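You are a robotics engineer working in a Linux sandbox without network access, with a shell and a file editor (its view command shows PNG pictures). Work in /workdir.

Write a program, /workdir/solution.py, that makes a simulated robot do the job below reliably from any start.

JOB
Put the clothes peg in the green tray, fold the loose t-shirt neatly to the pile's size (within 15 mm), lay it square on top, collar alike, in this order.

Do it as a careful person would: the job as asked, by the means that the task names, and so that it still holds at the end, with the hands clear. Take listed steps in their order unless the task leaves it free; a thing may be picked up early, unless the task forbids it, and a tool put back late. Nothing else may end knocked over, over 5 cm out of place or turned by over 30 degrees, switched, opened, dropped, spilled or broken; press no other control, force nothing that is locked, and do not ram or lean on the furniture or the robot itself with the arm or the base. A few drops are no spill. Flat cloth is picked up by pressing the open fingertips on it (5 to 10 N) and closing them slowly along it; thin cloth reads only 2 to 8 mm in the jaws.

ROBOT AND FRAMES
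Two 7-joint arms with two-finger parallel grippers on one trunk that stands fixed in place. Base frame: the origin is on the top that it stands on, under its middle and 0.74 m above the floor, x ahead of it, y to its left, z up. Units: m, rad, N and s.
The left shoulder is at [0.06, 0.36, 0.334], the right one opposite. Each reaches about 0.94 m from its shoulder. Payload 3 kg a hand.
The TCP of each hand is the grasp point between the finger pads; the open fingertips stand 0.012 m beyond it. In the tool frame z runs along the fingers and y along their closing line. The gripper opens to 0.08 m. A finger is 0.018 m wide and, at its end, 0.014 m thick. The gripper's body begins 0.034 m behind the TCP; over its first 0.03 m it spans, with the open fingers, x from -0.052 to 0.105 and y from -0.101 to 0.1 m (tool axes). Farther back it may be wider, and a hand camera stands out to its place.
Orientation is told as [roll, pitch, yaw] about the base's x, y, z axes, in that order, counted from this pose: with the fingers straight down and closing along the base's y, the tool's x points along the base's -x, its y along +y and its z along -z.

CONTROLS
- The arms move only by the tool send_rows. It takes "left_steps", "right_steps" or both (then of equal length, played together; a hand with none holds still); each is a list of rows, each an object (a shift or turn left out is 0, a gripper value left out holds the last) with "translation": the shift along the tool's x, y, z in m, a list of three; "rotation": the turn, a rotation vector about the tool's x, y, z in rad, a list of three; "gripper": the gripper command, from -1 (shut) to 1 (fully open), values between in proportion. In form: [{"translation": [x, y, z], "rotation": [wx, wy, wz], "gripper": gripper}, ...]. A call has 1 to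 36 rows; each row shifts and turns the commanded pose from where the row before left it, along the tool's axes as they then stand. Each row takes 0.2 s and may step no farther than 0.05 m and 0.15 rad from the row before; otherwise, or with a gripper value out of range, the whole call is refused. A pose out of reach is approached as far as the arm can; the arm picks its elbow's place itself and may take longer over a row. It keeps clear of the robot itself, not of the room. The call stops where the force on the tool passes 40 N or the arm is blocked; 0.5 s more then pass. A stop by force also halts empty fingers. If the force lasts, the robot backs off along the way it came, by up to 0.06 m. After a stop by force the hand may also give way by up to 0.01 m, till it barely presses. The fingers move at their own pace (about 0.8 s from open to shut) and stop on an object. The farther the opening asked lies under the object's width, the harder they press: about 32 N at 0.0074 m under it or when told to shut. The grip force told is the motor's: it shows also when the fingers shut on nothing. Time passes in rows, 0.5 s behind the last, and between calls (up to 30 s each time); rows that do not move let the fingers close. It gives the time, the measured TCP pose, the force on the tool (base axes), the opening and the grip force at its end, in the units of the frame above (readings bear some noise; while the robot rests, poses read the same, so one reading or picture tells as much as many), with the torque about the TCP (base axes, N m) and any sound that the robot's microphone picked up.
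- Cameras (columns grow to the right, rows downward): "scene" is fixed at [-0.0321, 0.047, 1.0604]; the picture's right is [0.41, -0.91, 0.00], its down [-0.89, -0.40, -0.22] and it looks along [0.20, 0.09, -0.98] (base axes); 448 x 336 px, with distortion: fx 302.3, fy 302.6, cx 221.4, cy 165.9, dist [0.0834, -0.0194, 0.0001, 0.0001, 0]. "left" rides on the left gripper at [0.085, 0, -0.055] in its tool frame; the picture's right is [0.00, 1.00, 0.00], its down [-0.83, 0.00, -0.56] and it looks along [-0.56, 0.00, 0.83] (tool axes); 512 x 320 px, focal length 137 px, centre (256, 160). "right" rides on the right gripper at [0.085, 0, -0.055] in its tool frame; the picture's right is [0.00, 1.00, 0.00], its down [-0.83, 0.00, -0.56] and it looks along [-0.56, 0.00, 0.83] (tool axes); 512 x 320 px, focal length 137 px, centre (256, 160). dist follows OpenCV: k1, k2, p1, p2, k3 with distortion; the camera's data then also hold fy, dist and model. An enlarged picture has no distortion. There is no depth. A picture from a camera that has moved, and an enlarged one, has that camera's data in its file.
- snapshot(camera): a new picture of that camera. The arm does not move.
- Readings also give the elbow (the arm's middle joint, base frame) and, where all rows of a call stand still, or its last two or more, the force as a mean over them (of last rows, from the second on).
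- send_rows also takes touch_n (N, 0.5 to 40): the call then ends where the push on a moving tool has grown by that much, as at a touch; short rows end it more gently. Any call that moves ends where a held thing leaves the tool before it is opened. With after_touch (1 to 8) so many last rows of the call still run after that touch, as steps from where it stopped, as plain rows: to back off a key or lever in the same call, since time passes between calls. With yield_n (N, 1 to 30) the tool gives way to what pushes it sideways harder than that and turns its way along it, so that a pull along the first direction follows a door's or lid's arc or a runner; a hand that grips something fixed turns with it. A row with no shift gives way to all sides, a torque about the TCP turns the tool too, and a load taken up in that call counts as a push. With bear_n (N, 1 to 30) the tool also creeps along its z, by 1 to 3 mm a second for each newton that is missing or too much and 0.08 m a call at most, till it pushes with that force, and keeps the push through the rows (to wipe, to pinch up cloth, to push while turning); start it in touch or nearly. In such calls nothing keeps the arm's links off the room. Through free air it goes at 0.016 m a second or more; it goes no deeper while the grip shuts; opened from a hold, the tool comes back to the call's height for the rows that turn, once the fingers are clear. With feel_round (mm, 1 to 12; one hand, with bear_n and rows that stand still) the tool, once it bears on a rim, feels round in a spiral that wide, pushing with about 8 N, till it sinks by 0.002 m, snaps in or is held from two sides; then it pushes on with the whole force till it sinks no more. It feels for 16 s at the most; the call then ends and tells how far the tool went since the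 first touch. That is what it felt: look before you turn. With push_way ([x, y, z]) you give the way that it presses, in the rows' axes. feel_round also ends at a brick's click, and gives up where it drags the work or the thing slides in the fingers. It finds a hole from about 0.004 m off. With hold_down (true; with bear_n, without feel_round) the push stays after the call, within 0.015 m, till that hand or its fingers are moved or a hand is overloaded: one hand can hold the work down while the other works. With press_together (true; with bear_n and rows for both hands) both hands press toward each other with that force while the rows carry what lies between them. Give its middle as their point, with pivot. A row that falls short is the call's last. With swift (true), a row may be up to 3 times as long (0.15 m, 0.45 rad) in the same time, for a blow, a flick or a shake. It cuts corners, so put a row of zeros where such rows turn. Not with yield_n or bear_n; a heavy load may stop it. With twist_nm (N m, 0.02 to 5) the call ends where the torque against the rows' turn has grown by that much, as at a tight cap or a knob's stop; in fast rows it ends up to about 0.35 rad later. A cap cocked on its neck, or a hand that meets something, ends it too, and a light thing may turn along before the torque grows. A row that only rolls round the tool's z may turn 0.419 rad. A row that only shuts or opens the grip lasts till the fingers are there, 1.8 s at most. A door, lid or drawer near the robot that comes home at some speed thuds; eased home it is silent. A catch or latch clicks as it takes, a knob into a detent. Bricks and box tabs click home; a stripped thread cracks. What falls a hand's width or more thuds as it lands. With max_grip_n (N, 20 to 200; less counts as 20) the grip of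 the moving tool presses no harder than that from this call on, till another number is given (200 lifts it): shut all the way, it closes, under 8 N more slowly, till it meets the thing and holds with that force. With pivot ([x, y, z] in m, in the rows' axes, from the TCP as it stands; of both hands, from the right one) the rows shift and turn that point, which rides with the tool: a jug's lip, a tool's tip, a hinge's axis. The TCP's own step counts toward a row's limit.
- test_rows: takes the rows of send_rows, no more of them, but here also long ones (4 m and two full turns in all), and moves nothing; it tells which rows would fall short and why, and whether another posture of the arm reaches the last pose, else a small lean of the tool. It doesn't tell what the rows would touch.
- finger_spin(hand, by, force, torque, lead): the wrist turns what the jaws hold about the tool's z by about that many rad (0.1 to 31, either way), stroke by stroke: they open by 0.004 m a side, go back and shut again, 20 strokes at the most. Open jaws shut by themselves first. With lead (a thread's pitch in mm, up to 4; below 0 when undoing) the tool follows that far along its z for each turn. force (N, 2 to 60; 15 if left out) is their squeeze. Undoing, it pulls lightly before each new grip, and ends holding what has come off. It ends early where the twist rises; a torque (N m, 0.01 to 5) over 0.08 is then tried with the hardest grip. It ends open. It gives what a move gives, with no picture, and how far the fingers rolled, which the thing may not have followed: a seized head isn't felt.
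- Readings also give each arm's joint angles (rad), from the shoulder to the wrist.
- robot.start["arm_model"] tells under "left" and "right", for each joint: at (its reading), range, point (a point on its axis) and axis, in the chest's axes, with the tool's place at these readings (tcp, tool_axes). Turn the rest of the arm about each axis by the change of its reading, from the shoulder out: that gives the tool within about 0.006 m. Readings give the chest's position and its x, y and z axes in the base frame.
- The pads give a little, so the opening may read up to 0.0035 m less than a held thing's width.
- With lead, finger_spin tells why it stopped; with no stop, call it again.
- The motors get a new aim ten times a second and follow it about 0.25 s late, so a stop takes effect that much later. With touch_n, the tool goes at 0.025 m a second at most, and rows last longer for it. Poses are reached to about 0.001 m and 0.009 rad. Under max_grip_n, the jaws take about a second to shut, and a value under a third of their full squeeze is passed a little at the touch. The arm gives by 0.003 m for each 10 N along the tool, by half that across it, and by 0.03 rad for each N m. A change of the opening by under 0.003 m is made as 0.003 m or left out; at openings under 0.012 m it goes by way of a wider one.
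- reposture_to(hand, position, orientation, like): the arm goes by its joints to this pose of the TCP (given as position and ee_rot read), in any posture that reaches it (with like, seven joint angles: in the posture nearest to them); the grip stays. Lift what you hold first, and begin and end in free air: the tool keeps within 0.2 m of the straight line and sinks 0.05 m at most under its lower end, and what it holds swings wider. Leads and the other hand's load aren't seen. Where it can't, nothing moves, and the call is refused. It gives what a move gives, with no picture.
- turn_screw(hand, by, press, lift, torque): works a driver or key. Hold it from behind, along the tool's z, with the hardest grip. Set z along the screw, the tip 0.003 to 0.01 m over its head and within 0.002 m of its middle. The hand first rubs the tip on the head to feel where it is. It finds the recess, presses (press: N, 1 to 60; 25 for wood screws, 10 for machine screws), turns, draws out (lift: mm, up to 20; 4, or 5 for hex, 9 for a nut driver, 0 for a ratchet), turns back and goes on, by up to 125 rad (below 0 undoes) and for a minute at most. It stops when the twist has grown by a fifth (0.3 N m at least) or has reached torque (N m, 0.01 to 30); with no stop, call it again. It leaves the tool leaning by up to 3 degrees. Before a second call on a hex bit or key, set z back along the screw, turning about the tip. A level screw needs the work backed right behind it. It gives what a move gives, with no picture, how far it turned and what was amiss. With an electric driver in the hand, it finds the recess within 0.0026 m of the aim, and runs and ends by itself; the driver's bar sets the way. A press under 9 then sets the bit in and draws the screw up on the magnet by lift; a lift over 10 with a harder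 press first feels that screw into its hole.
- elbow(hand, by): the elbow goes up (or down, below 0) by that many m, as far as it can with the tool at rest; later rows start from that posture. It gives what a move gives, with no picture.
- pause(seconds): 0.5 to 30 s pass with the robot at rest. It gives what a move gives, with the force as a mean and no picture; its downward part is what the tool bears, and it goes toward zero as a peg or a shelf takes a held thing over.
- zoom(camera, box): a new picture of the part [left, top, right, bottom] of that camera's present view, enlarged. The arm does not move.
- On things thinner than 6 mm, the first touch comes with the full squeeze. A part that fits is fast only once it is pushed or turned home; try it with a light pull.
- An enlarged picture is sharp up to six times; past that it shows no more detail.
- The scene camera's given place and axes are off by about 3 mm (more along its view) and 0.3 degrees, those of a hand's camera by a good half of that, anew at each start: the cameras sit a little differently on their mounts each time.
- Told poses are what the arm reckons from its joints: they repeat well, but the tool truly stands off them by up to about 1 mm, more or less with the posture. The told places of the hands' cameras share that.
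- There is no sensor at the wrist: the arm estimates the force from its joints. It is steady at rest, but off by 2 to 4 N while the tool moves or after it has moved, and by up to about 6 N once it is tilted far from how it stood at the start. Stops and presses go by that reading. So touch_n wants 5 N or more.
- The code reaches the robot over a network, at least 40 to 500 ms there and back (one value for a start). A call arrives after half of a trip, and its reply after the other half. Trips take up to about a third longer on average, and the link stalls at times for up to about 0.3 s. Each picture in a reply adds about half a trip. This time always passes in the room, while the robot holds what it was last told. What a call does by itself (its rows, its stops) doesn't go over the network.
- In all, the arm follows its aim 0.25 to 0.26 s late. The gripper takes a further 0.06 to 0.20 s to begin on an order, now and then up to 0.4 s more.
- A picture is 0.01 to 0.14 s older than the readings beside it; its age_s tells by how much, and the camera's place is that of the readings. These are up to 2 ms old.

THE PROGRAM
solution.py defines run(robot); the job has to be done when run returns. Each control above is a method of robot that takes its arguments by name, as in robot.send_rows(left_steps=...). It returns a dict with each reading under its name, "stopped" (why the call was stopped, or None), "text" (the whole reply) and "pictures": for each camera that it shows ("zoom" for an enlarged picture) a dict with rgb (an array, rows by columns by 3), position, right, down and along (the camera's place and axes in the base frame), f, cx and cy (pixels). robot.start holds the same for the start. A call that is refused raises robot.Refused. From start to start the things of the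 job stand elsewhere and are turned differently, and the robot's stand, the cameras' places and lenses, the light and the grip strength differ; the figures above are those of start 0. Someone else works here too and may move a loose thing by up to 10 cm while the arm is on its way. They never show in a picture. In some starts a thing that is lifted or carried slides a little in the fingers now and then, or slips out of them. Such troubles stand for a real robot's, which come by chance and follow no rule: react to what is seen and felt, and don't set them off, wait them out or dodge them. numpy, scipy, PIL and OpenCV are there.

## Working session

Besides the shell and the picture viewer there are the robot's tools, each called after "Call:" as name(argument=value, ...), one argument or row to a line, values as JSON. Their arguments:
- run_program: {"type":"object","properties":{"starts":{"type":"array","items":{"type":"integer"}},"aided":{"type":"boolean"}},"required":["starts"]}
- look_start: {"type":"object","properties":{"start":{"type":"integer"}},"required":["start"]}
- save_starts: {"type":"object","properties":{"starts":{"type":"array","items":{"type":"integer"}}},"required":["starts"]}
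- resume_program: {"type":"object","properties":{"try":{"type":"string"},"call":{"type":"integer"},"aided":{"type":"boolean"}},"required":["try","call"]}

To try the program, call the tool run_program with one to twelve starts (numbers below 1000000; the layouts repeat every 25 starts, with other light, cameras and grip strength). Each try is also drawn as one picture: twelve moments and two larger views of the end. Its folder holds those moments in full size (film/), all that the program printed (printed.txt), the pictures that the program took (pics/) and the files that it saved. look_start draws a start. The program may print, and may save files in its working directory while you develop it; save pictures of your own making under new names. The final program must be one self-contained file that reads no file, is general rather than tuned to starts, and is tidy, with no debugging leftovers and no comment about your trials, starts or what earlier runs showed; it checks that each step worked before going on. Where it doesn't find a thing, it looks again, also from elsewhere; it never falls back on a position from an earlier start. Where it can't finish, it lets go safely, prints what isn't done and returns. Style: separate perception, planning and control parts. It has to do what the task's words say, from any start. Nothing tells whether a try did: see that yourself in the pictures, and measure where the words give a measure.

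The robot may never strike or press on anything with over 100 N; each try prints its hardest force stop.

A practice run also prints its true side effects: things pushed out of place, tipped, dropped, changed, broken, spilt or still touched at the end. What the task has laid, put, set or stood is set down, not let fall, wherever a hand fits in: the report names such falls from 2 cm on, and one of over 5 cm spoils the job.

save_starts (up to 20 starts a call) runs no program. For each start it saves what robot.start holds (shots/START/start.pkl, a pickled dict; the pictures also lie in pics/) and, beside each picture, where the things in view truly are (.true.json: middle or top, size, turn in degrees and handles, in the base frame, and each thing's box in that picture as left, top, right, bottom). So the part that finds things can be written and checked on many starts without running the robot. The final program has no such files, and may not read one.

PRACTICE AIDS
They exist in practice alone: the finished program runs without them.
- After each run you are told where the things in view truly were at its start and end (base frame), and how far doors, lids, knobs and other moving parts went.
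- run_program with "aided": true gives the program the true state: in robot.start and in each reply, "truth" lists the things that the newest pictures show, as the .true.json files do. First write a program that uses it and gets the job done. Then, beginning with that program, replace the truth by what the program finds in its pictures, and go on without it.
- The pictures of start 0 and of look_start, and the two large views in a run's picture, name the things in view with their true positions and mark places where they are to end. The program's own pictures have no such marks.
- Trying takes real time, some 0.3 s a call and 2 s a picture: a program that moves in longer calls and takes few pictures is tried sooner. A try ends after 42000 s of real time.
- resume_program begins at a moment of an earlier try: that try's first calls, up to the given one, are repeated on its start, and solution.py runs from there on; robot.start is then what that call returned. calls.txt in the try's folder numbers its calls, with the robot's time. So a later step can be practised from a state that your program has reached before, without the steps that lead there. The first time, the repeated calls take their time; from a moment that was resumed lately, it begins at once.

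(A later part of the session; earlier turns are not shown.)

```bash
cd /workdir; cat src/40_arm.py
```

```text
# ================================================================ planning: arms

HAND_BALLS = np.array([(0.0, 0.0, -0.075, 0.055), (0.0, 0.065, -0.07, 0.042), (0.0, -0.065, -0.07, 0.042),
                       (0.08, 0.0, -0.065, 0.032), (0.0, 0.0, -0.14, 0.055), (0.0, 0.0, -0.22, 0.06)])
# Balls along the links: the joint they belong to, how far back along the link, how far inward along its axis, radius.
LINK_BALLS = np.array([(1, 0.0, 0.07, 0.06), (1, 0.0, -0.07, 0.06), (1, -0.12, 0.0, 0.058), (1, -0.23, 0.0, 0.058),
                       (3, 0.0, 0.056, 0.058), (3, 0.0, -0.056, 0.058), (5, 0.29, 0.0, 0.06), (5, 0.2, 0.04, 0.052),
                       (5, 0.1, 0.085, 0.042), (5, 0.0, 0.075, 0.055), (5, 0.0, 0.0, 0.055)])
BALL_RADII, LINKS = np.r_[LINK_BALLS[:, 3], HAND_BALLS[:, 3]], len(LINK_BALLS)
HAND_UNDERSIDE = np.array([(0.02, 0.1, -0.036), (-0.02, 0.1, -0.036), (0.02, -0.1, -0.036), (-0.02, -0.1, -0.036),
                           (-0.052, 0.0, -0.036), (0.105, 0.02, -0.038), (0.105, -0.02, -0.038)])
POST_FOOT, POST_RADIUS, POST_LEAN, BASE_RADIUS = np.array([0.0, 0.0]), 0.045, 0.23, 0.085
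COMFORT = 0.03

PINCHING = (0.0, 0.5, 0.2)
SETTING_DOWN = (0.25, 0.5, 0.35)
LOW = (0.45, 0.7, 0.5)
LEANING = (0.35, 0.7, 0.4)
ALOFT = (0.8, 0.9, 0.7)
RIGID = (0.0, 0.0, 0.0)


class Arm:
    """Kinematics of one arm, for many postures at once, and the least-motion rule by which it follows rows."""

    def __init__(self, hand, model, chest):
        self.sense = -1 if hand == "left" else 1
        self.shoulder = SHOULDER[hand]
        self.zero = np.array(model["at"])
        self.limits = np.array(model["range"])
        self.points = np.array(model["point"]) + chest
        self.axes = unit(model["axis"])
        self.skew = np.cross(np.eye(3), self.axes[:, None])
        self.tcp = np.array(model["tcp"]) + chest
        self.tool = np.array(model["tool_axes"]).T

    def forward(self, joints):
        """Points on the joints' axes, these axes, the TCP and the tool's axes."""
        change = (joints - self.zero)[..., None, None]
        steps = np.eye(3) + np.sin(change) * self.skew + (1 - np.cos(change)) * (self.skew @ self.skew)
        turn, shift, points, axes = np.eye(3), np.zeros(joints.shape[:-1] + (3,)), [], []
        for i in range(7):
            points.append(turn @ self.points[i] + shift)
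            turn = turn @ steps[..., i, :, :]
            axes.append(turn @ self.axes[i])
            shift = points[i] - turn @ self.points[i]
        return np.stack(points, -2), np.stack(axes, -2), turn @ self.tcp + shift, turn @ self.tool

    def follow(self, joints, position, goal_axes, rounds=2):
        for _ in range(rounds):
            points, axes, tcp, tool = self.forward(joints)
            jacobian = np.concatenate([np.cross(axes, tcp[..., None, :] - points), axes], -1)
            error = np.concatenate([position - tcp, np.cross(tool, goal_axes, axis=-2).sum(-1) / 2], -1)
            step = np.linalg.solve(jacobian.swapaxes(-1, -2) @ jacobian + 1e-4 * np.eye(6), error[..., None])
            step = (jacobian @ step)[..., 0]
            joints = joints + step / np.maximum(np.abs(step).max(-1, keepdims=True) / 0.4, 1)
        return joints

    def posture(self, poses):
        """Joint angles for these poses with the elbow up."""
        bearing = heading(poses[..., :2] - self.shoulder)
        joints = np.zeros(poses.shape[:-1] + (7,)) + [0, 0, 0, 2.1, 0, 1.04, 0]
        joints[..., 0], joints[..., 6] = self.sense * bearing, self.sense * (bearing - poses[..., 5])
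        return self.follow(joints, poses[..., :3], tool_axes(poses[..., 3:]), rounds=7)

    def pose_at(self, joints):
        _, _, tcp, tool = self.forward(joints)
        angles = Rotation.from_matrix(tool @ FINGERS_DOWN).as_euler("xyz")
        return np.r_[tcp, angles[:2], self.yaw_of(joints, angles[2])]

    def yaw_of(self, joints, yaw):
        """The yaw counted through as the wrist's joints have turned."""
        rough = self.sense * (joints[0] + joints[2] - joints[6] - joints[4] * math.cos(joints[5]))
        return rough + wrap(yaw - rough)

    def shape(self, joints):
        """Centres of the balls that stand in for links and hand, points under the hand's body, and the TCP."""
        points, axes, tcp, tool = self.forward(joints)
        joint, back, inward = LINK_BALLS[:, 0].astype(int), LINK_BALLS[:, 1:2], LINK_BALLS[:, 2:3]
        links = points[..., joint, :] + self.sense * (inward * axes[..., joint, :] - back * axes[..., np.minimum(joint + 1, 4), :])
        on_tool = lambda local: tcp[..., None, :] + local @ tool.swapaxes(-1, -2)
        return np.concatenate([links, on_tool(HAND_BALLS[:, :3])], -2), on_tool(HAND_UNDERSIDE), tcp


def tip_rise(pitch):
    """How much higher a leaning hand has to be for its fingertips to stand as low as an upright one's."""
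    return 0.009 * abs(math.sin(pitch)) - 0.012 * (1 - math.cos(pitch))


def cut(waypoints, counts):
    """Divides each leg of waypoints (..., n, 6) into that many equal steps; the first waypoint stays."""
    at = np.r_[0, np.concatenate([i + np.arange(1, n + 1) / n for i, n in enumerate(counts)] or [[]])]
    weights = np.maximum(1 - np.abs(at[:, None] - np.arange(waypoints.shape[-2])), 0)
    return weights @ waypoints


def steps_needed(paths, step, turn):
    legs = np.abs(np.diff(np.stack(list(paths)), axis=1))
    need = np.maximum(np.linalg.norm(legs[..., :3], axis=-1) / step, np.linalg.norm(legs[..., 3:], axis=-1) / turn)
    return np.maximum(np.ceil(need.max(0) - 0.01), 1).astype(int)


class ArmPlanner:
    """Chooses how the hands lean and turn along given paths so that the arms stay clear of everything."""

    def __init__(self, arms, room):
        self.arms, self.room = arms, room
        self.random = np.random.default_rng(0)

    def room_spare(self, hand, joints, balls, underside):
        """Room to spare (m) between one arm and the things around it, one figure per kind of thing."""
        limits, flat, z = self.arms[hand].limits, balls[..., :2], balls[..., 2]
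        column = lambda centre, top: np.hypot(dist(flat, centre), np.maximum(z - top, 0)) - BALL_RADII
        before_limit = np.minimum(joints - limits[:, 0], limits[:, 1] - joints) - 0.055
        spare = [self.room.wall_gap(flat) - BALL_RADII - 0.028,
                 column(POST_FOOT, 0.1) - 0.034,
                 np.hypot(flat[..., 0] + POST_LEAN * (z - 0.11), flat[..., 1]) - BALL_RADII - 0.036,
                 column(SHOULDER[OTHER[hand]], 0.3) - BASE_RADIUS - 0.018,
                 column(SHOULDER[hand], 0.34)[..., LINKS - 2:] - BASE_RADIUS - 0.022,
                 z[..., :LINKS] - BALL_RADII[:LINKS] - 0.05,
                 2 * (underside[..., 2] - 0.018),
                 np.minimum(0.2 * before_limit, 0.6 * before_limit)]
        for thing in self.room.things():
            spare.append(np.maximum(thing.gap(underside[..., :2]) - 0.02, 4 * (underside[..., 2] - thing.height - 0.004)))
            if thing.height > 0.08:
                spare.append(np.hypot(np.maximum(thing.gap(flat), 0), np.maximum(z - thing.height, 0)) - BALL_RADII - 0.02)
        return np.stack([s.min(-1) for s in spare], -1)

    def spare(self, joints, goals=None):
        """Room to spare for postures of both arms; a TCP short of its goal counts as lack of room."""
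        balls, parts = {}, []
        for hand in joints:
            balls[hand], underside, tcp = self.arms[hand].shape(joints[hand])
            if goals is None or hand in goals:
                parts.append(self.room_spare(hand, joints[hand], balls[hand], underside))
            if goals and hand in goals:
                short = dist(tcp, goals[hand])[..., None]
                parts.append(np.maximum(2 * COMFORT - 15 * short, 0.008 - 2 * short))
        if len(balls) == 2:
            a, b = balls.values()
            squares = (a * a).sum(-1)[..., None] + (b * b).sum(-1)[..., None, :] - 2 * a @ b.swapaxes(-1, -2)
            gaps = np.sqrt(np.maximum(squares, 0)) - BALL_RADII[:, None] - BALL_RADII
            parts.append(gaps.min((-1, -2))[..., None] - 0.012)
        shape = np.broadcast_shapes(*[p.shape[:-1] for p in parts])
        return np.concatenate([np.broadcast_to(p, shape + p.shape[-1:]) for p in parts], -1)

    def rehearse(self, joints, tracks):
        """Room to spare along tracks (tries, steps, 6). An arm without joints starts with its elbow up."""
        trails = {hand: q for hand, q in joints.items() if hand not in tracks}
        for hand, track in tracks.items():
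            arm, axes, trail = self.arms[hand], tool_axes(track[..., 3:]), []
            q = np.tile(joints[hand], (len(track), 1)) if hand in joints else arm.posture(track[:, 0])
            for i in range(track.shape[1]):
                q = arm.follow(q, track[:, i, :3], axes[:, i])
                trail.append(q)
            trails[hand] = np.stack(trail, 1)
        return self.spare(trails, {hand: track[..., :3] for hand, track in tracks.items()})

    def route(self, joints, paths, slack, twist=0.0, either_way=True):
        """Bends the waypoints' angles within slack, and turns each hand by up to twist over its whole path.

        With either_way, a hand without joints may also be half a turn round.
        Returns the waypoints and the least room to spare along them."""
        paths = {hand: np.array(path, float) for hand, path in paths.items()}
        slack, counts = np.array([*slack, (0, 0, twist)], float), steps_needed(paths.values(), 0.07, 0.35)
        options = []
        for hand, path in paths.items():
            turned = path[:, 5] - heading(path[:, :2] - SHOULDER[hand])
            middle = round((0.78 * self.arms[hand].sense - turned.mean()) / math.pi - 0.5)
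            options.append([0] if hand in joints else [m for m in (middle, middle + 1) if either_way or m % 2 == 0])
        turns = np.array(list(itertools.product(*options)))
        bends, weights = np.zeros(turns.shape + slack.shape), np.r_[np.ones(len(slack) - 1), 0.4 * len(slack)][:, None]
        for generation in itertools.count():
            tries = {hand: np.tile(path, (len(turns), 1, 1)) for hand, path in paths.items()}
            for i, hand in enumerate(paths):
                tries[hand][..., 3:] += bends[:, i, :-1] * slack[:-1] + bends[:, i, -1:] * slack[-1]
                tries[hand][..., 5] += math.pi * turns[:, i, None]
            spare = self.rehearse(joints, {hand: cut(t, counts) for hand, t in tries.items()})
            lack = np.maximum(1 - spare / COMFORT, 0) ** 2 + 4 * np.maximum(0.2 - spare / COMFORT, 0) ** 2
            cost = lack.max(1).sum(-1) + lack.mean(1).sum(-1) + 0.6 * (weights * bends ** 2).sum((1, 3)).mean(-1)
            order = np.argsort(cost)[:12]
            least = float(spare[order[0]].min())
            hopeless = least < -0.1 + 0.004 * generation and generation >= 4
            if cost[order[0]] < 0.15 or not slack.any() or hopeless or generation >= (8 if least > 0.008 else 18):
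                return {hand: t[order[0]] for hand, t in tries.items()}, least
            parents = order[(self.random.random((72, len(paths))) ** 2 * len(order)).astype(int)]
            columns = np.arange(len(paths))
            noise = self.random.normal(size=(72, len(paths)) + slack.shape)
            noise[:, :, :-1] = ndimage.gaussian_filter1d(noise[:, :, :-1], 0.8, axis=2) + 0.5 * self.random.normal(
                size=noise[:, :, :1].shape)
            spread = 0.7 * 0.86 ** generation * self.random.random((72, len(paths), 1, 3))
            turns = np.concatenate([turns[order], turns[parents, columns]])
            bends = np.concatenate([bends[order], np.clip(0.97 * bends[parents, columns] + spread * noise, -1, 1)])

    def choose(self, moves, staying=None, enough=0.008, most=12):
        """The first of the moves that has enough room, or else the one with most.

        Returns it with its waypoints and the postures of the arms that have no part in it."""
        best = (-0.006, None)
        for move in itertools.islice(moves, most):
            paths, slack = move.in_full()
            idle = staying or {hand: self.park(hand, paths[OTHER[hand]][1, :2]) for hand in HANDS if hand not in paths}
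            route, spare = self.route(idle, paths, slack, move.twist, move.either_way)
            if spare > best[0]:
                best = (spare, (move, route, idle))
            if spare > enough:
                break
        if best[1] is None:
            raise NoRoom("there is no room for the arms to make a move")
        return best[1]

    def standing_spare(self, hand, poses):
        """Room to spare for one arm alone at each of many poses, with the wrist wound the better way."""
        poses = np.array(poses, float)
        bearing = heading(poses[..., :2] - SHOULDER[hand]) + 0.78 * self.arms[hand].sense
        poses[..., 5] = bearing + wrap(poses[..., 5] - bearing)
        return self.spare({hand: self.arms[hand].posture(poses)}, {hand: poses[..., :3]}).min(-1)

    def swing_spare(self, joints, hand, goal):
        """Least room to spare while one arm goes to a posture by its joints, leaving out tight ends."""
        trail = joints[hand] + np.linspace(0, 1, 21)[:, None] * (goal - joints[hand])
        tcp = self.arms[hand].forward(trail)[2]
        spare = self.spare({**joints, hand: trail}, {hand: tcp})
        sag = tcp[:, 2].min() - min(tcp[0, 2], tcp[-1, 2], 0.13) + 0.04
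        return min(float((spare - np.minimum(spare[[0, -1]].min(0) - 0.004, 0)).min()), sag)

    def park(self, hand, spot):
        """A posture that keeps the arm clear of the room and away from a spot on the table."""
        bearings = np.linspace(-2.2, 2.2, 23)
        poses = np.array([pose(SHOULDER[hand] + r * direction(b), 0.3, b) for b in bearings for r in (0.42, 0.52)])
        postures = self.arms[hand].posture(poses)
        spare = self.spare({hand: postures}, {hand: poses[:, :3]}).min(-1)
        outwards = -self.arms[hand].sense * wrap(poses[:, 5] - heading(spot - SHOULDER[hand]))
        return postures[np.argmax(40 * np.minimum(spare, COMFORT) - np.abs(outwards - 1.45))]

    def viewpoint(self, spot, height, hands, staying):
        """A hand and a posture in which its camera looks down on a spot, from as near that height as can be."""
        options = np.array(list(itertools.product(np.linspace(-1.5, 1.5, 7), (0.0, 0.06, 0.12), (0.0, 0.06, 0.12, 0.2, -0.06))))
        best = []
        for hand in hands:
            bearing = heading(spot - SHOULDER[hand])
            poses = np.array([pose(spot + 0.04 * direction(bearing + turn) - back * direction(bearing), height - lower,
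                                   bearing + turn, pitch=0.25) for turn, lower, back in options])
            postures = self.arms[hand].posture(poses)
            spare = self.spare({**staying, hand: postures}, {hand: poses[:, :3]}).min(-1)
            cost = np.abs(options) @ [0.02, 1.5, 1.0] - 30 * np.minimum(spare, COMFORT)
            best.append((cost.min(), hand, postures[cost.argmin()]))
        return min(best, key=lambda option: option[0])[1:]

    def way_out(self, joints, hand, start, height, wanted):
        """Waypoints on which a hand rises to a height and draws back till its arm has the room wanted."""
        shifts = np.vstack([(0, 0), *[reach * direction(np.arange(8) * math.pi / 4) for reach in (0.07, 0.15)]])
        first = raised(start, max(start[2], 0.08))
        paths = np.array([[start, first, pose(start[:2] + shift, height, start[5] + turn, lean * start[4], lean * start[3])]
                          for shift in shifts for lean in (1.0, 0.4) for turn in (0.0, 0.5, -0.5)])
        spare = self.rehearse(joints, {hand: cut(paths, [1, 5])})
        on_way = (spare - np.minimum(spare[:, :1] - 0.004, 0)).min((1, 2))
        effort = np.abs(paths[:, 2] - raised(start, height)) @ [0.08, 0.08, 0, 0.005, 0.005, 0.008]
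        return paths[np.argmax(2 * np.minimum(on_way, 0.004) + np.minimum(spare[:, -1].min(-1), wanted) - effort), 1:]

    def swing_path(self, hand, start, goal):
        """The waypoints that the hand passes when its arm goes from one posture to another by the joints."""
        return [self.arms[hand].pose_at(start + share * (goal - start)) for share in np.linspace(0.125, 1, 8)]

    def detours(self, hand, posture):
        """Postures higher than this one and swung away from the other arm."""
        arm = self.arms[hand]
        at = arm.pose_at(posture)
        bearing, reach = heading(at[:2] - arm.shoulder), np.clip(dist(at[:2], arm.shoulder), 0.4, 0.6)
        poses = np.array([pose(arm.shoulder + reach * direction(bearing - arm.sense * swing), 0.3,
                               bearing - arm.sense * swing + 0.7 * (at[5] - bearing)) for swing in (0.0, 0.5, 1.0)])
        postures = arm.posture(poses)
        return list(postures[self.spare({hand: postures}, {hand: poses[:, :3]}).min(-1) > 0])

    def transit(self, joints, goals, barred, least):
        """The shortest series of one-arm swings (hand, posture) to the goals, or None; an arm without a goal stays."""
        stops = {hand: [joints[hand]] for hand in HANDS}
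        for hand, goal in goals.items():
            if np.abs(goal - joints[hand]).max() > 0.03:
                stops[hand].append(goal)
        end = tuple(len(stops[hand]) - 1 for hand in HANDS)
        for hand in goals:
            stops[hand] += [detour for stop in stops[hand] for detour in self.detours(hand, stop)]
        postures = lambda state: {hand: stops[hand][i] for hand, i in zip(HANDS, state)}
        queue, reached = [(0.0, (0, 0), ())], set()
        while queue:
            cost, state, moves = heapq.heappop(queue)
            if state in reached:
                continue
            if moves:
                before, hand = moves[-1]
                goal = postures(state)[hand]
                if any(hand == h and np.abs(np.r_[before_q - np.r_[tuple(postures(before).values())], q - goal]).max() < 0.1
                       for h, before_q, q in barred) or self.swing_spare(postures(before), hand, goal) < least:
                    continue
            reached.add(state)
            if state == end:
                states = [before for before, _ in moves[1:]] + [state]
                return [(hand, postures(after)[hand]) for (_, hand), after in zip(moves, states)]
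            for side, hand in enumerate(HANDS):
                for i, stop in enumerate(stops[hand]):
                    after = (i, state[1]) if side == 0 else (state[0], i)
                    if after not in reached:
                        length = 1 + 0.2 * np.abs(stop - stops[hand][state[side]]).max()
                        heapq.heappush(queue, (cost + length, after, moves + ((state, hand),)))
        return None
```

```bash
cd /workdir; cat src/10_geom.py src/20_see.py src/30_cloth.py
```

```text
import collections
import heapq
import itertools
import math

import cv2
import numpy as np
from scipy import ndimage, optimize
from scipy.spatial.transform import Rotation

cv2.setNumThreads(1)

HANDS = ("left", "right")
OTHER = {"left": "right", "right": "left"}
SHOULDER = {"left": np.array([0.06, 0.36]), "right": np.array([0.06, -0.36])}
FINGERS_DOWN = np.diag([-1.0, 1.0, -1.0])
FULL_OPENING = 0.08


class Trouble(Exception):
    """A step did not work out; the message says which."""


class NoRoom(Trouble):
    """A step could not be planned; nothing was touched."""


# ================================================================ geometry

def unit(v):
    v = np.asarray(v, float)
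    return v / np.maximum(np.linalg.norm(v, axis=-1, keepdims=True), 1e-9)


def heading(v):
    v = np.asarray(v)
    return np.arctan2(v[..., 1], v[..., 0])


def direction(angle):
    return np.stack([np.cos(angle), np.sin(angle)], -1)


def left_of(v):
    return np.asarray(v)[..., ::-1] * [-1, 1]


def wrap(angle, period=2 * math.pi):
    return (angle + period / 2) % period - period / 2


def dist(a, b):
    return np.linalg.norm(np.asarray(a, float) - b, axis=-1)


def turn_2d(angle):
    c, s = math.cos(angle), math.sin(angle)
    return np.array([[c, -s], [s, c]])


def pose(xy, z, yaw, pitch=0.0, roll=0.0):
    """A hand's pose: x, y, z, roll, pitch, yaw."""
    return np.array([xy[0], xy[1], z, roll, pitch, yaw], float)


def raised(hand_pose, z):
    return np.r_[hand_pose[:2], z, hand_pose[3:]]


def tool_axes(angles):
    angles = np.asarray(angles, float)
    turns = Rotation.from_euler("xyz", angles.reshape(-1, 3)).as_matrix()
    return turns.reshape(angles.shape + (3,)) @ FINGERS_DOWN


class Box:
    """A rectangle on the table: centre, heading of its first axis, size along both axes, height."""

    def __init__(self, centre, angle, size, height=0.0):
        self.centre, self.angle = np.array(centre, float), float(angle)
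        self.size, self.height = np.array(size, float), height

    def local(self, points):
        return (np.asarray(points) - self.centre) @ turn_2d(self.angle)

    def world(self, points):
        return np.asarray(points) @ turn_2d(self.angle).T + self.centre

    def corners(self):
        return self.world(np.array([[1, 1], [-1, 1], [-1, -1], [1, -1]]) * self.size / 2)

    def gap(self, points):
        """Distance from the outline, below 0 inside."""
        over = np.abs(self.local(points)) - self.size / 2
        return np.linalg.norm(np.maximum(over, 0), axis=-1) + np.minimum(over.max(-1), 0)


# ================================================================ perception: pictures

CLOTH_WARMTH = 0.25
WORK_AREA = Box((0.25, 0.0), 0.0, (0.5, 0.7))


def project(picture, points):
    """Columns and rows at which points show in a picture, and whether they do."""
    ray = points - np.asarray(picture["position"])
    depth = np.maximum(ray @ picture["along"], 1e-6)
    x, y = ray @ picture["right"] / depth, ray @ picture["down"] / depth
    valid = np.ones(x.shape, bool)
    if picture.get("dist") is not None:
        k1, k2, p1, p2, k3 = picture["dist"]
        r2 = x * x + y * y
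        valid, radial = r2 < 2, 1 + r2 * (k1 + r2 * (k2 + r2 * k3))
        x, y = x * radial + 2 * p1 * x * y + p2 * (r2 + 2 * x * x), y * radial + p1 * (r2 + 2 * y * y) + 2 * p2 * x * y
    column, row = picture["cx"] + picture["f"] * x, picture["cy"] + picture.get("fy", picture["f"]) * y
    rows, columns = picture["rgb"].shape[:2]
    valid &= (column > 1) & (column < columns - 2) & (row > 1) & (row < rows - 2)
    return np.where(valid, column, -9).astype("f4"), np.where(valid, row, -9).astype("f4"), valid


def window(picture, spot, radius):
    """The part of a picture that shows a round area of the table, as left, top, right and bottom; or None."""
    rim = spot + radius * direction(np.linspace(0, 2 * math.pi, 60))[:, None] * np.linspace(0, 1, 12)[:, None]
    columns, rows, valid = project(picture, np.insert(rim, 2, 0.0, axis=-1))
    if valid.sum() < 100:
        return None
    return [int(columns[valid].min()), int(rows[valid].min()), int(columns[valid].max()) + 1, int(rows[valid].max()) + 1]


def disc(radius):
    return cv2.getStructuringElement(cv2.MORPH_ELLIPSE, (2 * round(radius) + 1,) * 2)


class TopView:
    """A picture redrawn as seen from straight above, true to scale at one height, with the table's colour as white."""

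    def __init__(self, picture, area, z=0.0, step=0.002):
        self.area, self.step = area, step
        self.local = np.stack(np.meshgrid(*[np.arange(-s / 2, s / 2, step) for s in area.size], indexing="ij"), -1)
        self.points = area.world(self.local)
        columns, rows, self.seen = project(picture, np.insert(self.points, 2, z, axis=-1))
        rgb = cv2.remap(np.asarray(picture["rgb"], "f4"), columns, rows, cv2.INTER_LINEAR) + 4
        pale = self.seen & (rgb.min(-1) > 0.55 * rgb.max(-1)) & (rgb.max(-1) > 70)
        near = pale & (WORK_AREA.gap(self.points) < 0.1)
        sample = near if near.sum() > 200 else pale
        self.tint = rgb / (np.median(rgb[sample], 0) if sample.any() else 180)
        red, green, blue = np.moveaxis(self.tint, -1, 0)
        self.brightness = self.tint.mean(-1)
        self.warmth = np.where(self.seen, (red - blue) / (red + blue), 0)
        self.greenness = np.where(self.seen, (green - np.maximum(red, blue)) / (green + red), 0)

    def opened(self, mask, radius):
        return cv2.morphologyEx(mask.astype("u1"), cv2.MORPH_OPEN, disc(radius / self.step)) > 0

    def closed(self, mask, radius):
        return cv2.morphologyEx(mask.astype("u1"), cv2.MORPH_CLOSE, disc(radius / self.step)) > 0

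    def grown(self, mask, radius):
        return cv2.dilate(mask.astype("u1"), disc(radius / self.step)) > 0

    def blobs(self, mask, least_area):
        """The connected parts of a mask with their holes filled, the largest first."""
        labels, count = ndimage.label(ndimage.binary_fill_holes(mask))
        areas = np.bincount(labels.ravel(), minlength=count + 1) * self.step ** 2
        return [labels == i for i in np.argsort(-areas) if i and areas[i] >= least_area]

    def outline(self, mask):
        contours = cv2.findContours(mask.astype("u1"), cv2.RETR_EXTERNAL, cv2.CHAIN_APPROX_NONE)[0]
        columns, rows = max(contours, key=len)[:, 0].T
        return self.points[rows, columns]


def box_around(points, angle=None, height=0.0):
    """The smallest box round points, with the long side first unless the heading of its first axis is given."""
    if angle is None:
        _, size, degrees = cv2.minAreaRect(np.asarray(points, "f4"))
        angle = math.radians(degrees + (90 if size[1] > size[0] else 0))
    local = points @ turn_2d(angle)
    low, high = local.min(0), local.max(0)
    return Box(turn_2d(angle) @ (low + high) / 2, angle, high - low, height)


def long_axis(points):
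    return float(heading(np.linalg.eigh(np.cov(points.T))[1][:, 1]))


# ================================================================ perception: the table and the things on it

PEG_SIZE, PEG_HEIGHT, TRAY_HEIGHT, PILE_HEIGHT, UNKNOWN_HEIGHT = (0.074, 0.011), 0.017, 0.028, 0.042, 0.15


class Survey:
    """Many pictures laid over each other on the plane of the table."""

    def __init__(self, pictures):
        self.views = [TopView(picture, Box((0.3, 0.0), 0.0, (1.9, 2.3)), 0.0, 0.005) for picture in pictures]
        self.grid, self.points = self.views[0], self.views[0].points
        for view, picture in zip(self.views, pictures):
            view.seen &= dist(view.points, picture["position"][:2]) < 2.4 * picture["position"][2]
        self.count = sum(view.seen.astype(int) for view in self.views)

    def share(self, test):
        """For each point, the share of the pictures showing it in which it passes a test."""
        return sum((test(view) & view.seen).astype(int) for view in self.views) / np.maximum(self.count, 1)

    def table(self):
        """The box whose sides lie on long, straight steps from bright to dark. It holds the robot's feet."""
        slope = 0
        for view in self.views:
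            level = ndimage.gaussian_filter(np.log(view.brightness), 1.0)
            steps = np.stack(np.gradient(level), -1) * ~view.grown(~view.seen, 0.025)[..., None]
            slope = slope + steps / np.maximum(np.linalg.norm(steps, axis=-1, keepdims=True), 0.03)
        slope = slope / np.sqrt(np.maximum(self.count, 1))[..., None]
        strong = np.linalg.norm(slope, axis=-1) > 0.3
        points, slope, feet = self.points[strong], slope[strong], np.array([POST_FOOT, *SHOULDER.values()])

        def edge(angle, keep=True, beyond=0.04):
            out = direction(angle)
            inwards = np.clip(-slope @ out, 0, None) * (np.abs(slope @ left_of(out)) < 0.4 * np.abs(slope @ out)) * keep
            votes, at = np.histogram(points @ out, np.arange((feet @ out).max() + beyond, 1.6, 0.002), weights=inwards)
            votes = ndimage.gaussian_filter1d(votes, 2.0)
            return votes.max(), at[votes.argmax()] + 0.001

        angles, within = np.radians(np.arange(0, 90, 0.5)), [True] * 4
        for _ in range(3):
            around = lambda angle: [edge(angle + i * math.pi / 2, within[i - 1] & within[i - 3]) for i in range(4)]
            angle = max(angles, key=lambda angle: sum(votes for votes, _ in around(angle)))
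            reach = np.array([at for _, at in around(angle)])
            within = [points @ direction(angle + i * math.pi / 2) < reach[i] for i in range(4)]
            angles = angle + np.radians(np.linspace(-0.6, 0.6, 9))
        return Box(turn_2d(angle) @ (reach[:2] - reach[2:]) / 2, angle, reach[:2] + reach[2:])

    def tray_spot(self, table):
        green = (self.share(lambda view: view.greenness > 0.1) > 0.5) & (table.gap(self.points) < 0)
        blobs = self.grid.blobs(self.grid.opened(green, 0.02), 0.004)
        return self.points[blobs[0]].mean(0) if blobs else None

    def cloth_spots(self, table):
        """The middles of the two broadest patches of cloth."""
        cloth = (self.share(lambda view: view.warmth > CLOTH_WARMTH) >= 0.5) & (table.gap(self.points) < 0.02)
        depth = ndimage.distance_transform_edt(ndimage.binary_fill_holes(cloth)) * self.grid.step
        spots = []
        while len(spots) < 2 and depth.max() > 0.04:
            spots.append(self.points[np.unravel_index(depth.argmax(), depth.shape)])
            depth[dist(self.points, spots[-1]) < 0.15] = 0
        return spots

    def other_things(self, table, known):
        """Boxes round whatever else stands on the table, told by marks that show there from every side."""
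        def marked(view):
            detail = np.abs(view.tint - ndimage.gaussian_filter(view.tint, (2, 2, 0))).max(-1)
            return view.closed((detail > 0.1) & (table.gap(view.points) < -0.015), 0.035)

        things = (self.share(marked) > 0.7) & (self.count > 1)
        for centre, radius in [(POST_FOOT, 0.2), *[(base, 0.2) for base in SHOULDER.values()], *known]:
            things &= dist(self.points, centre) > radius
        boxes = [box_around(self.points[blob], table.angle, UNKNOWN_HEIGHT)
                 for blob in self.grid.blobs(self.grid.opened(things, 0.015), 0.004)]
        return [Box(box.centre, box.angle, box.size + 0.03, box.height) for box in boxes]


def around(spot, size, angle=0.0):
    return Box(spot, angle, (size, size))


def nearest_blob(view, blobs, spot):
    return min(blobs, key=lambda blob: dist(view.points[blob].mean(0), spot), default=None)


def find_tray(picture, spot):
    view = TopView(picture, around(spot, 0.4), TRAY_HEIGHT)
    blob = nearest_blob(view, view.blobs(view.opened(view.closed(view.greenness > 0.06, 0.008), 0.006), 0.007), spot)
    if blob is None or (view.grown(blob, 0.004) & ~view.seen).any():
        return None
    return box_around(view.points[blob], height=TRAY_HEIGHT)


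def find_pile(picture, spot, height=PILE_HEIGHT):
    """The box round a folded shirt, its first axis toward the collar, and the share of the box that the shirt fills."""
    view = TopView(picture, around(spot, 0.5), height - PILE_HEIGHT / 2, 0.001)
    cloth = ndimage.binary_fill_holes(view.warmth > CLOTH_WARMTH)
    depth = ndimage.distance_transform_edt(cloth) * view.step
    core = nearest_blob(view, view.blobs(depth > 0.055, 1e-4), spot)
    if core is None:
        return None, 0.0
    blob = cloth & (ndimage.distance_transform_edt(~core) * view.step < 0.09)
    blob = view.blobs(view.opened(blob, 0.008), 0)[0]
    if (view.grown(blob, 0.003) & ~view.seen).any():
        return None, 0.0
    points = view.points[blob]
    box = box_around(points, height=height)
    for _ in range(2):
        along, across = box.local(view.outline(blob)).T
        sides = [(np.abs(along) < 0.35 * box.size[0]) & (sign * across > 0) for sign in (1, -1)]
        slope = np.mean([np.polyfit(along[side], across[side], 1)[0] for side in sides])
        box = box_around(points, box.angle + slope, height)
    along = box.local(points)[:, 0]
    if along[np.abs(along) > box.size[0] / 2 - 0.02].mean() > 0:
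        box.angle = wrap(box.angle + math.pi)
    return box, len(points) * view.step ** 2 / box.size.prod()


def find_peg(picture, area, allowed, z=0.0):
    """The peg as a tan bar in an area, among the points allowed; None if there is no such bar."""
    view = TopView(picture, area, z + 0.8 * PEG_HEIGHT)
    cloth = view.grown(sum(view.blobs(view.warmth > CLOTH_WARMTH + 0.13, 0.002), ~view.seen), 0.006)
    tan = np.clip(view.warmth, 0, 0.25) * (view.brightness > 0.3) * (view.greenness < 0.03)
    free, offsets = (~cloth).astype("f4"), np.stack(np.mgrid[-25:26, -25:26], -1) * view.step
    mean = lambda kernel: (cv2.filter2D(tan.astype("f4") * free, -1, kernel.astype("f4"))
                           / np.maximum(cv2.filter2D(free, -1, kernel.astype("f4")), 0.6 * kernel.sum()))
    angles, scores = np.radians(np.arange(0, 180, 7.5)), []
    for angle in angles:
        along, across = np.moveaxis(offsets @ turn_2d(angle), -1, 0)
        inside = [mean((np.abs(across) < 0.004) & (np.abs(along - at) < 0.015)) for at in (-0.015, 0.015)]
        beside = [mean((np.abs(across - at) < 0.004) & (np.abs(along) < 0.03)) for at in (-0.017, 0.017)]
        scores.append(np.minimum(*inside) - np.maximum(*beside))
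    scores = np.array(scores) * (view.seen & ~cloth & allowed(view.points))
    turn, *at = np.unravel_index(scores.argmax(), scores.shape)
    if scores.max() < 0.11:
        return None
    rough = Box(view.points[tuple(at)], area.angle + angles[turn], (PEG_SIZE[0] + 0.03, PEG_SIZE[1] + 0.012))
    points = view.points[(rough.gap(view.points) < 0) & ~cloth & (tan > tan[tuple(at)] - 0.5 * scores.max())]
    return Box(points.mean(0), long_axis(points), PEG_SIZE, PEG_HEIGHT) if len(points) > 40 else None


# ================================================================ perception: the loose shirt

BODY_WIDTH, SHIRT_LENGTH = 0.318, 0.43
Corner = collections.namedtuple("Corner", "point inward angle")


def hidden_by(box, view, picture, z):
    """The part of a top view at height z that a box covers in the picture."""
    eye = np.asarray(picture["position"])
    corners = np.vstack([eye[:2] + (box.corners() - eye[:2]) * (eye[2] - z) / (eye[2] - h) for h in (0, box.height)])
    cells = (view.area.local(corners) + view.area.size / 2) / view.step
    mask = np.zeros(view.seen.shape, "u1")
    return cv2.fillConvexPoly(mask, cv2.convexHull(cells[:, ::-1].round().astype("i4")), 1) > 0


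def find_cloth(picture, spot, room, z=0.004):
    """The largest patch of cloth on the table that is not the pile, or None."""
    view = TopView(picture, around(spot, 0.96), z)
    hidden = view.grown(hidden_by(room.pile, view, picture, z) | hidden_by(room.tray, view, picture, z), 0.008)
    plain = (view.warmth > CLOTH_WARMTH) & ~hidden & (room.table.gap(view.points) < 0.012)
    blobs = view.blobs(view.opened(view.closed(plain, 0.004), 0.003), 0.004)
    return Cloth(view, blobs[0], plain) if blobs else None


class Cloth:
    """The outline of a patch of cloth, running anticlockwise, and what can be told from it."""

    def __init__(self, view, mask, plain):
        self.area, self.step = view.area, view.step
        self.outline = ndimage.gaussian_filter1d(view.outline(mask), 1.0, axis=0, mode="wrap")
        self.centre, self.size = view.points[mask].mean(0), mask.sum() * view.step ** 2
        if (left_of(self.outline - self.centre) * np.roll(self.outline - self.centre, -1, 0)).sum() < 0:
            self.outline = self.outline[::-1]
        self.whole = not (view.grown(mask, 0.006) & ~view.seen).any()
        self.shows_print = (view.opened(mask & ~plain, 0.004).sum() * view.step ** 2) > 3e-4
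        self.depths = (ndimage.distance_transform_edt(mask) - ndimage.distance_transform_edt(~mask)).astype("f4") * view.step

    def depth(self, points):
        """How far points lie inside the outline; below 0 outside."""
        cells = (self.area.local(points) + self.area.size / 2) / self.step
        return ndimage.map_coordinates(self.depths, cells.reshape(-1, 2).T, order=1, mode="nearest").reshape(cells.shape[:-1])

    def farthest(self, way):
        return self.outline[np.argmax(self.outline @ way)]

    def corners(self, widest=2.45):
        span = round(0.03 / self.step)
        before, after = (np.roll(self.outline, shift, 0) - self.outline for shift in (span, -span))
        angles = (heading(before) - heading(after)) % (2 * math.pi)
        sharpest = (angles == ndimage.minimum_filter1d(angles, span + 1, mode="wrap")) & (angles < widest)
        return [Corner(self.outline[i], direction(heading(after[i]) + angles[i] / 2), angles[i]) for i in np.flatnonzero(sharpest)]

    def hem(self):
        """The two corners between which a straight edge of the body's width runs, with straight sides; or None."""
        slants, lengths = np.linspace(-0.35, 0.35, 15), np.linspace(0.02, 0.17, 10)
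        found = []
        for a, b in itertools.permutations([corner.point for corner in self.corners()], 2):
            if not 0.75 < dist(a, b) / BODY_WIDTH < 1.1:
                continue
            sides = direction(heading(b - a) + math.pi / 2 + slants)[:, None] * lengths[:, None]
            misfits = [np.abs(self.depth(end + sides)).mean(-1) + 0.006 * np.abs(slants) for end in (a, b)]
            inner = self.depth((a + b) / 2 + 0.09 * unit(left_of(b - a)))
            misfit = (np.abs(self.depth(np.linspace(a, b, 20))).mean() + sum(m.min() for m in misfits) / 2
                      + 0.01 * abs(slants[misfits[0].argmin()] - slants[misfits[1].argmin()])
                      + 0.1 * abs(dist(a, b) - BODY_WIDTH))
            if inner > 0.05 and misfit < 0.025:
                found.append((misfit, a, b))
        return min(found, key=lambda option: option[0])[1:] if found else None


class Shape:
    """A patch of cloth measured along an axis that runs from the hem toward the collar; across is to its left."""

    def __init__(self, cloth, origin, angle):
        self.cloth, self.frame = cloth, Box(origin, angle, (0, 0))
        self.along, self.across = self.frame.local(cloth.outline).T

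    def at(self, along, across):
        return self.frame.world([along, across])

    def edge(self, side, low, high):
        """Where one long edge lies across the axis, at even steps between two places along it."""
        near = np.abs(self.along - np.linspace(low, high, 9)[:, None]) < 0.004
        return side * np.where(near, side * self.across, 0).max(1)

    def end(self, side, low, high):
        """Where one end lies along the axis, at even steps between two places across it."""
        near = np.abs(self.across - np.linspace(low, high, 9)[:, None]) < 0.004
        return side * np.where(near, side * self.along, -1).max(1)

    def neck(self, side=1):
        """The middle between the two tips of the collar at one end, along and across."""
        tips = [np.argmax(np.where(np.abs(self.across - 0.055 * sign) < 0.04,
                                   side * self.along + 0.2 * sign * self.across, -1)) for sign in (1, -1)]
        return self.along[tips].mean(), self.across[tips].mean()

    def centred(self, low, high):
        """The same cloth, measured along the middle between its long edges and from its near end on."""
        middle = (self.edge(1, low, high) + self.edge(-1, low, high)) / 2
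        slope, offset = np.polyfit(np.linspace(low, high, 9), middle, 1)
        turned = Shape(self.cloth, self.at(0, offset), self.frame.angle + math.atan(slope))
        return Shape(self.cloth, turned.at(np.median(turned.end(-1, -0.07, 0.07)), 0), turned.frame.angle)


def spread_shape(cloth, hem):
    shape = Shape(cloth, (hem[0] + hem[1]) / 2, heading(hem[1] - hem[0]) + math.pi / 2).centred(0.03, 0.21)
    along, across = shape.neck()
    return Shape(cloth, shape.frame.centre, shape.frame.angle + np.clip(across / max(along, 0.2), -0.05, 0.05))


def lies_flat(shape, tolerance):
    """Whether the body shows its full width and length, straight, with the shoulders out."""
    length, off_middle = shape.neck()
    sides = [np.abs(side * shape.edge(side, 0.03, 0.2) - BODY_WIDTH / 2).mean() for side in (1, -1)]
    shoulders = [side * shape.edge(side, 0.27, 0.34).mean() for side in (1, -1)]
    return (abs(length - SHIRT_LENGTH) < 1.5 * tolerance and abs(off_middle) < tolerance and max(sides) < tolerance
            and min(shoulders) > BODY_WIDTH / 2 - tolerance)


def tail_corner(cloth, drawn):
    """The last tip of cloth that has been drawn out in a direction."""
    tip = cloth.farthest(-drawn)
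    corners = [corner for corner in cloth.corners(2.3) if (corner.point - tip) @ drawn < 0.025]
    return min(corners, key=lambda corner: corner.angle * 0.02 + corner.point @ drawn, default=Corner(tip, drawn, math.pi))


def sleeve_tips(cloth, held):
    """For a shirt that was laid down by two points across its body: the deepest corner and the held one far from it."""
    corners = cloth.corners(2.7)
    down = unit(left_of(held[1] - held[0]))
    down = down * np.sign((cloth.centre - held[0]) @ down)
    anchor = max(held, key=lambda point: dist(point, cloth.farthest(down)))
    way = down + 0.8 * unit(sum(held) - 2 * anchor)
    near = min(corners, key=lambda corner: dist(corner.point, anchor) + 0.01 * corner.angle)
    deep = [corner for corner in corners if (corner.point - anchor) @ down > 0.12] or corners
    return near, max(deep, key=lambda corner: corner.point @ way - 0.02 * corner.angle)
```

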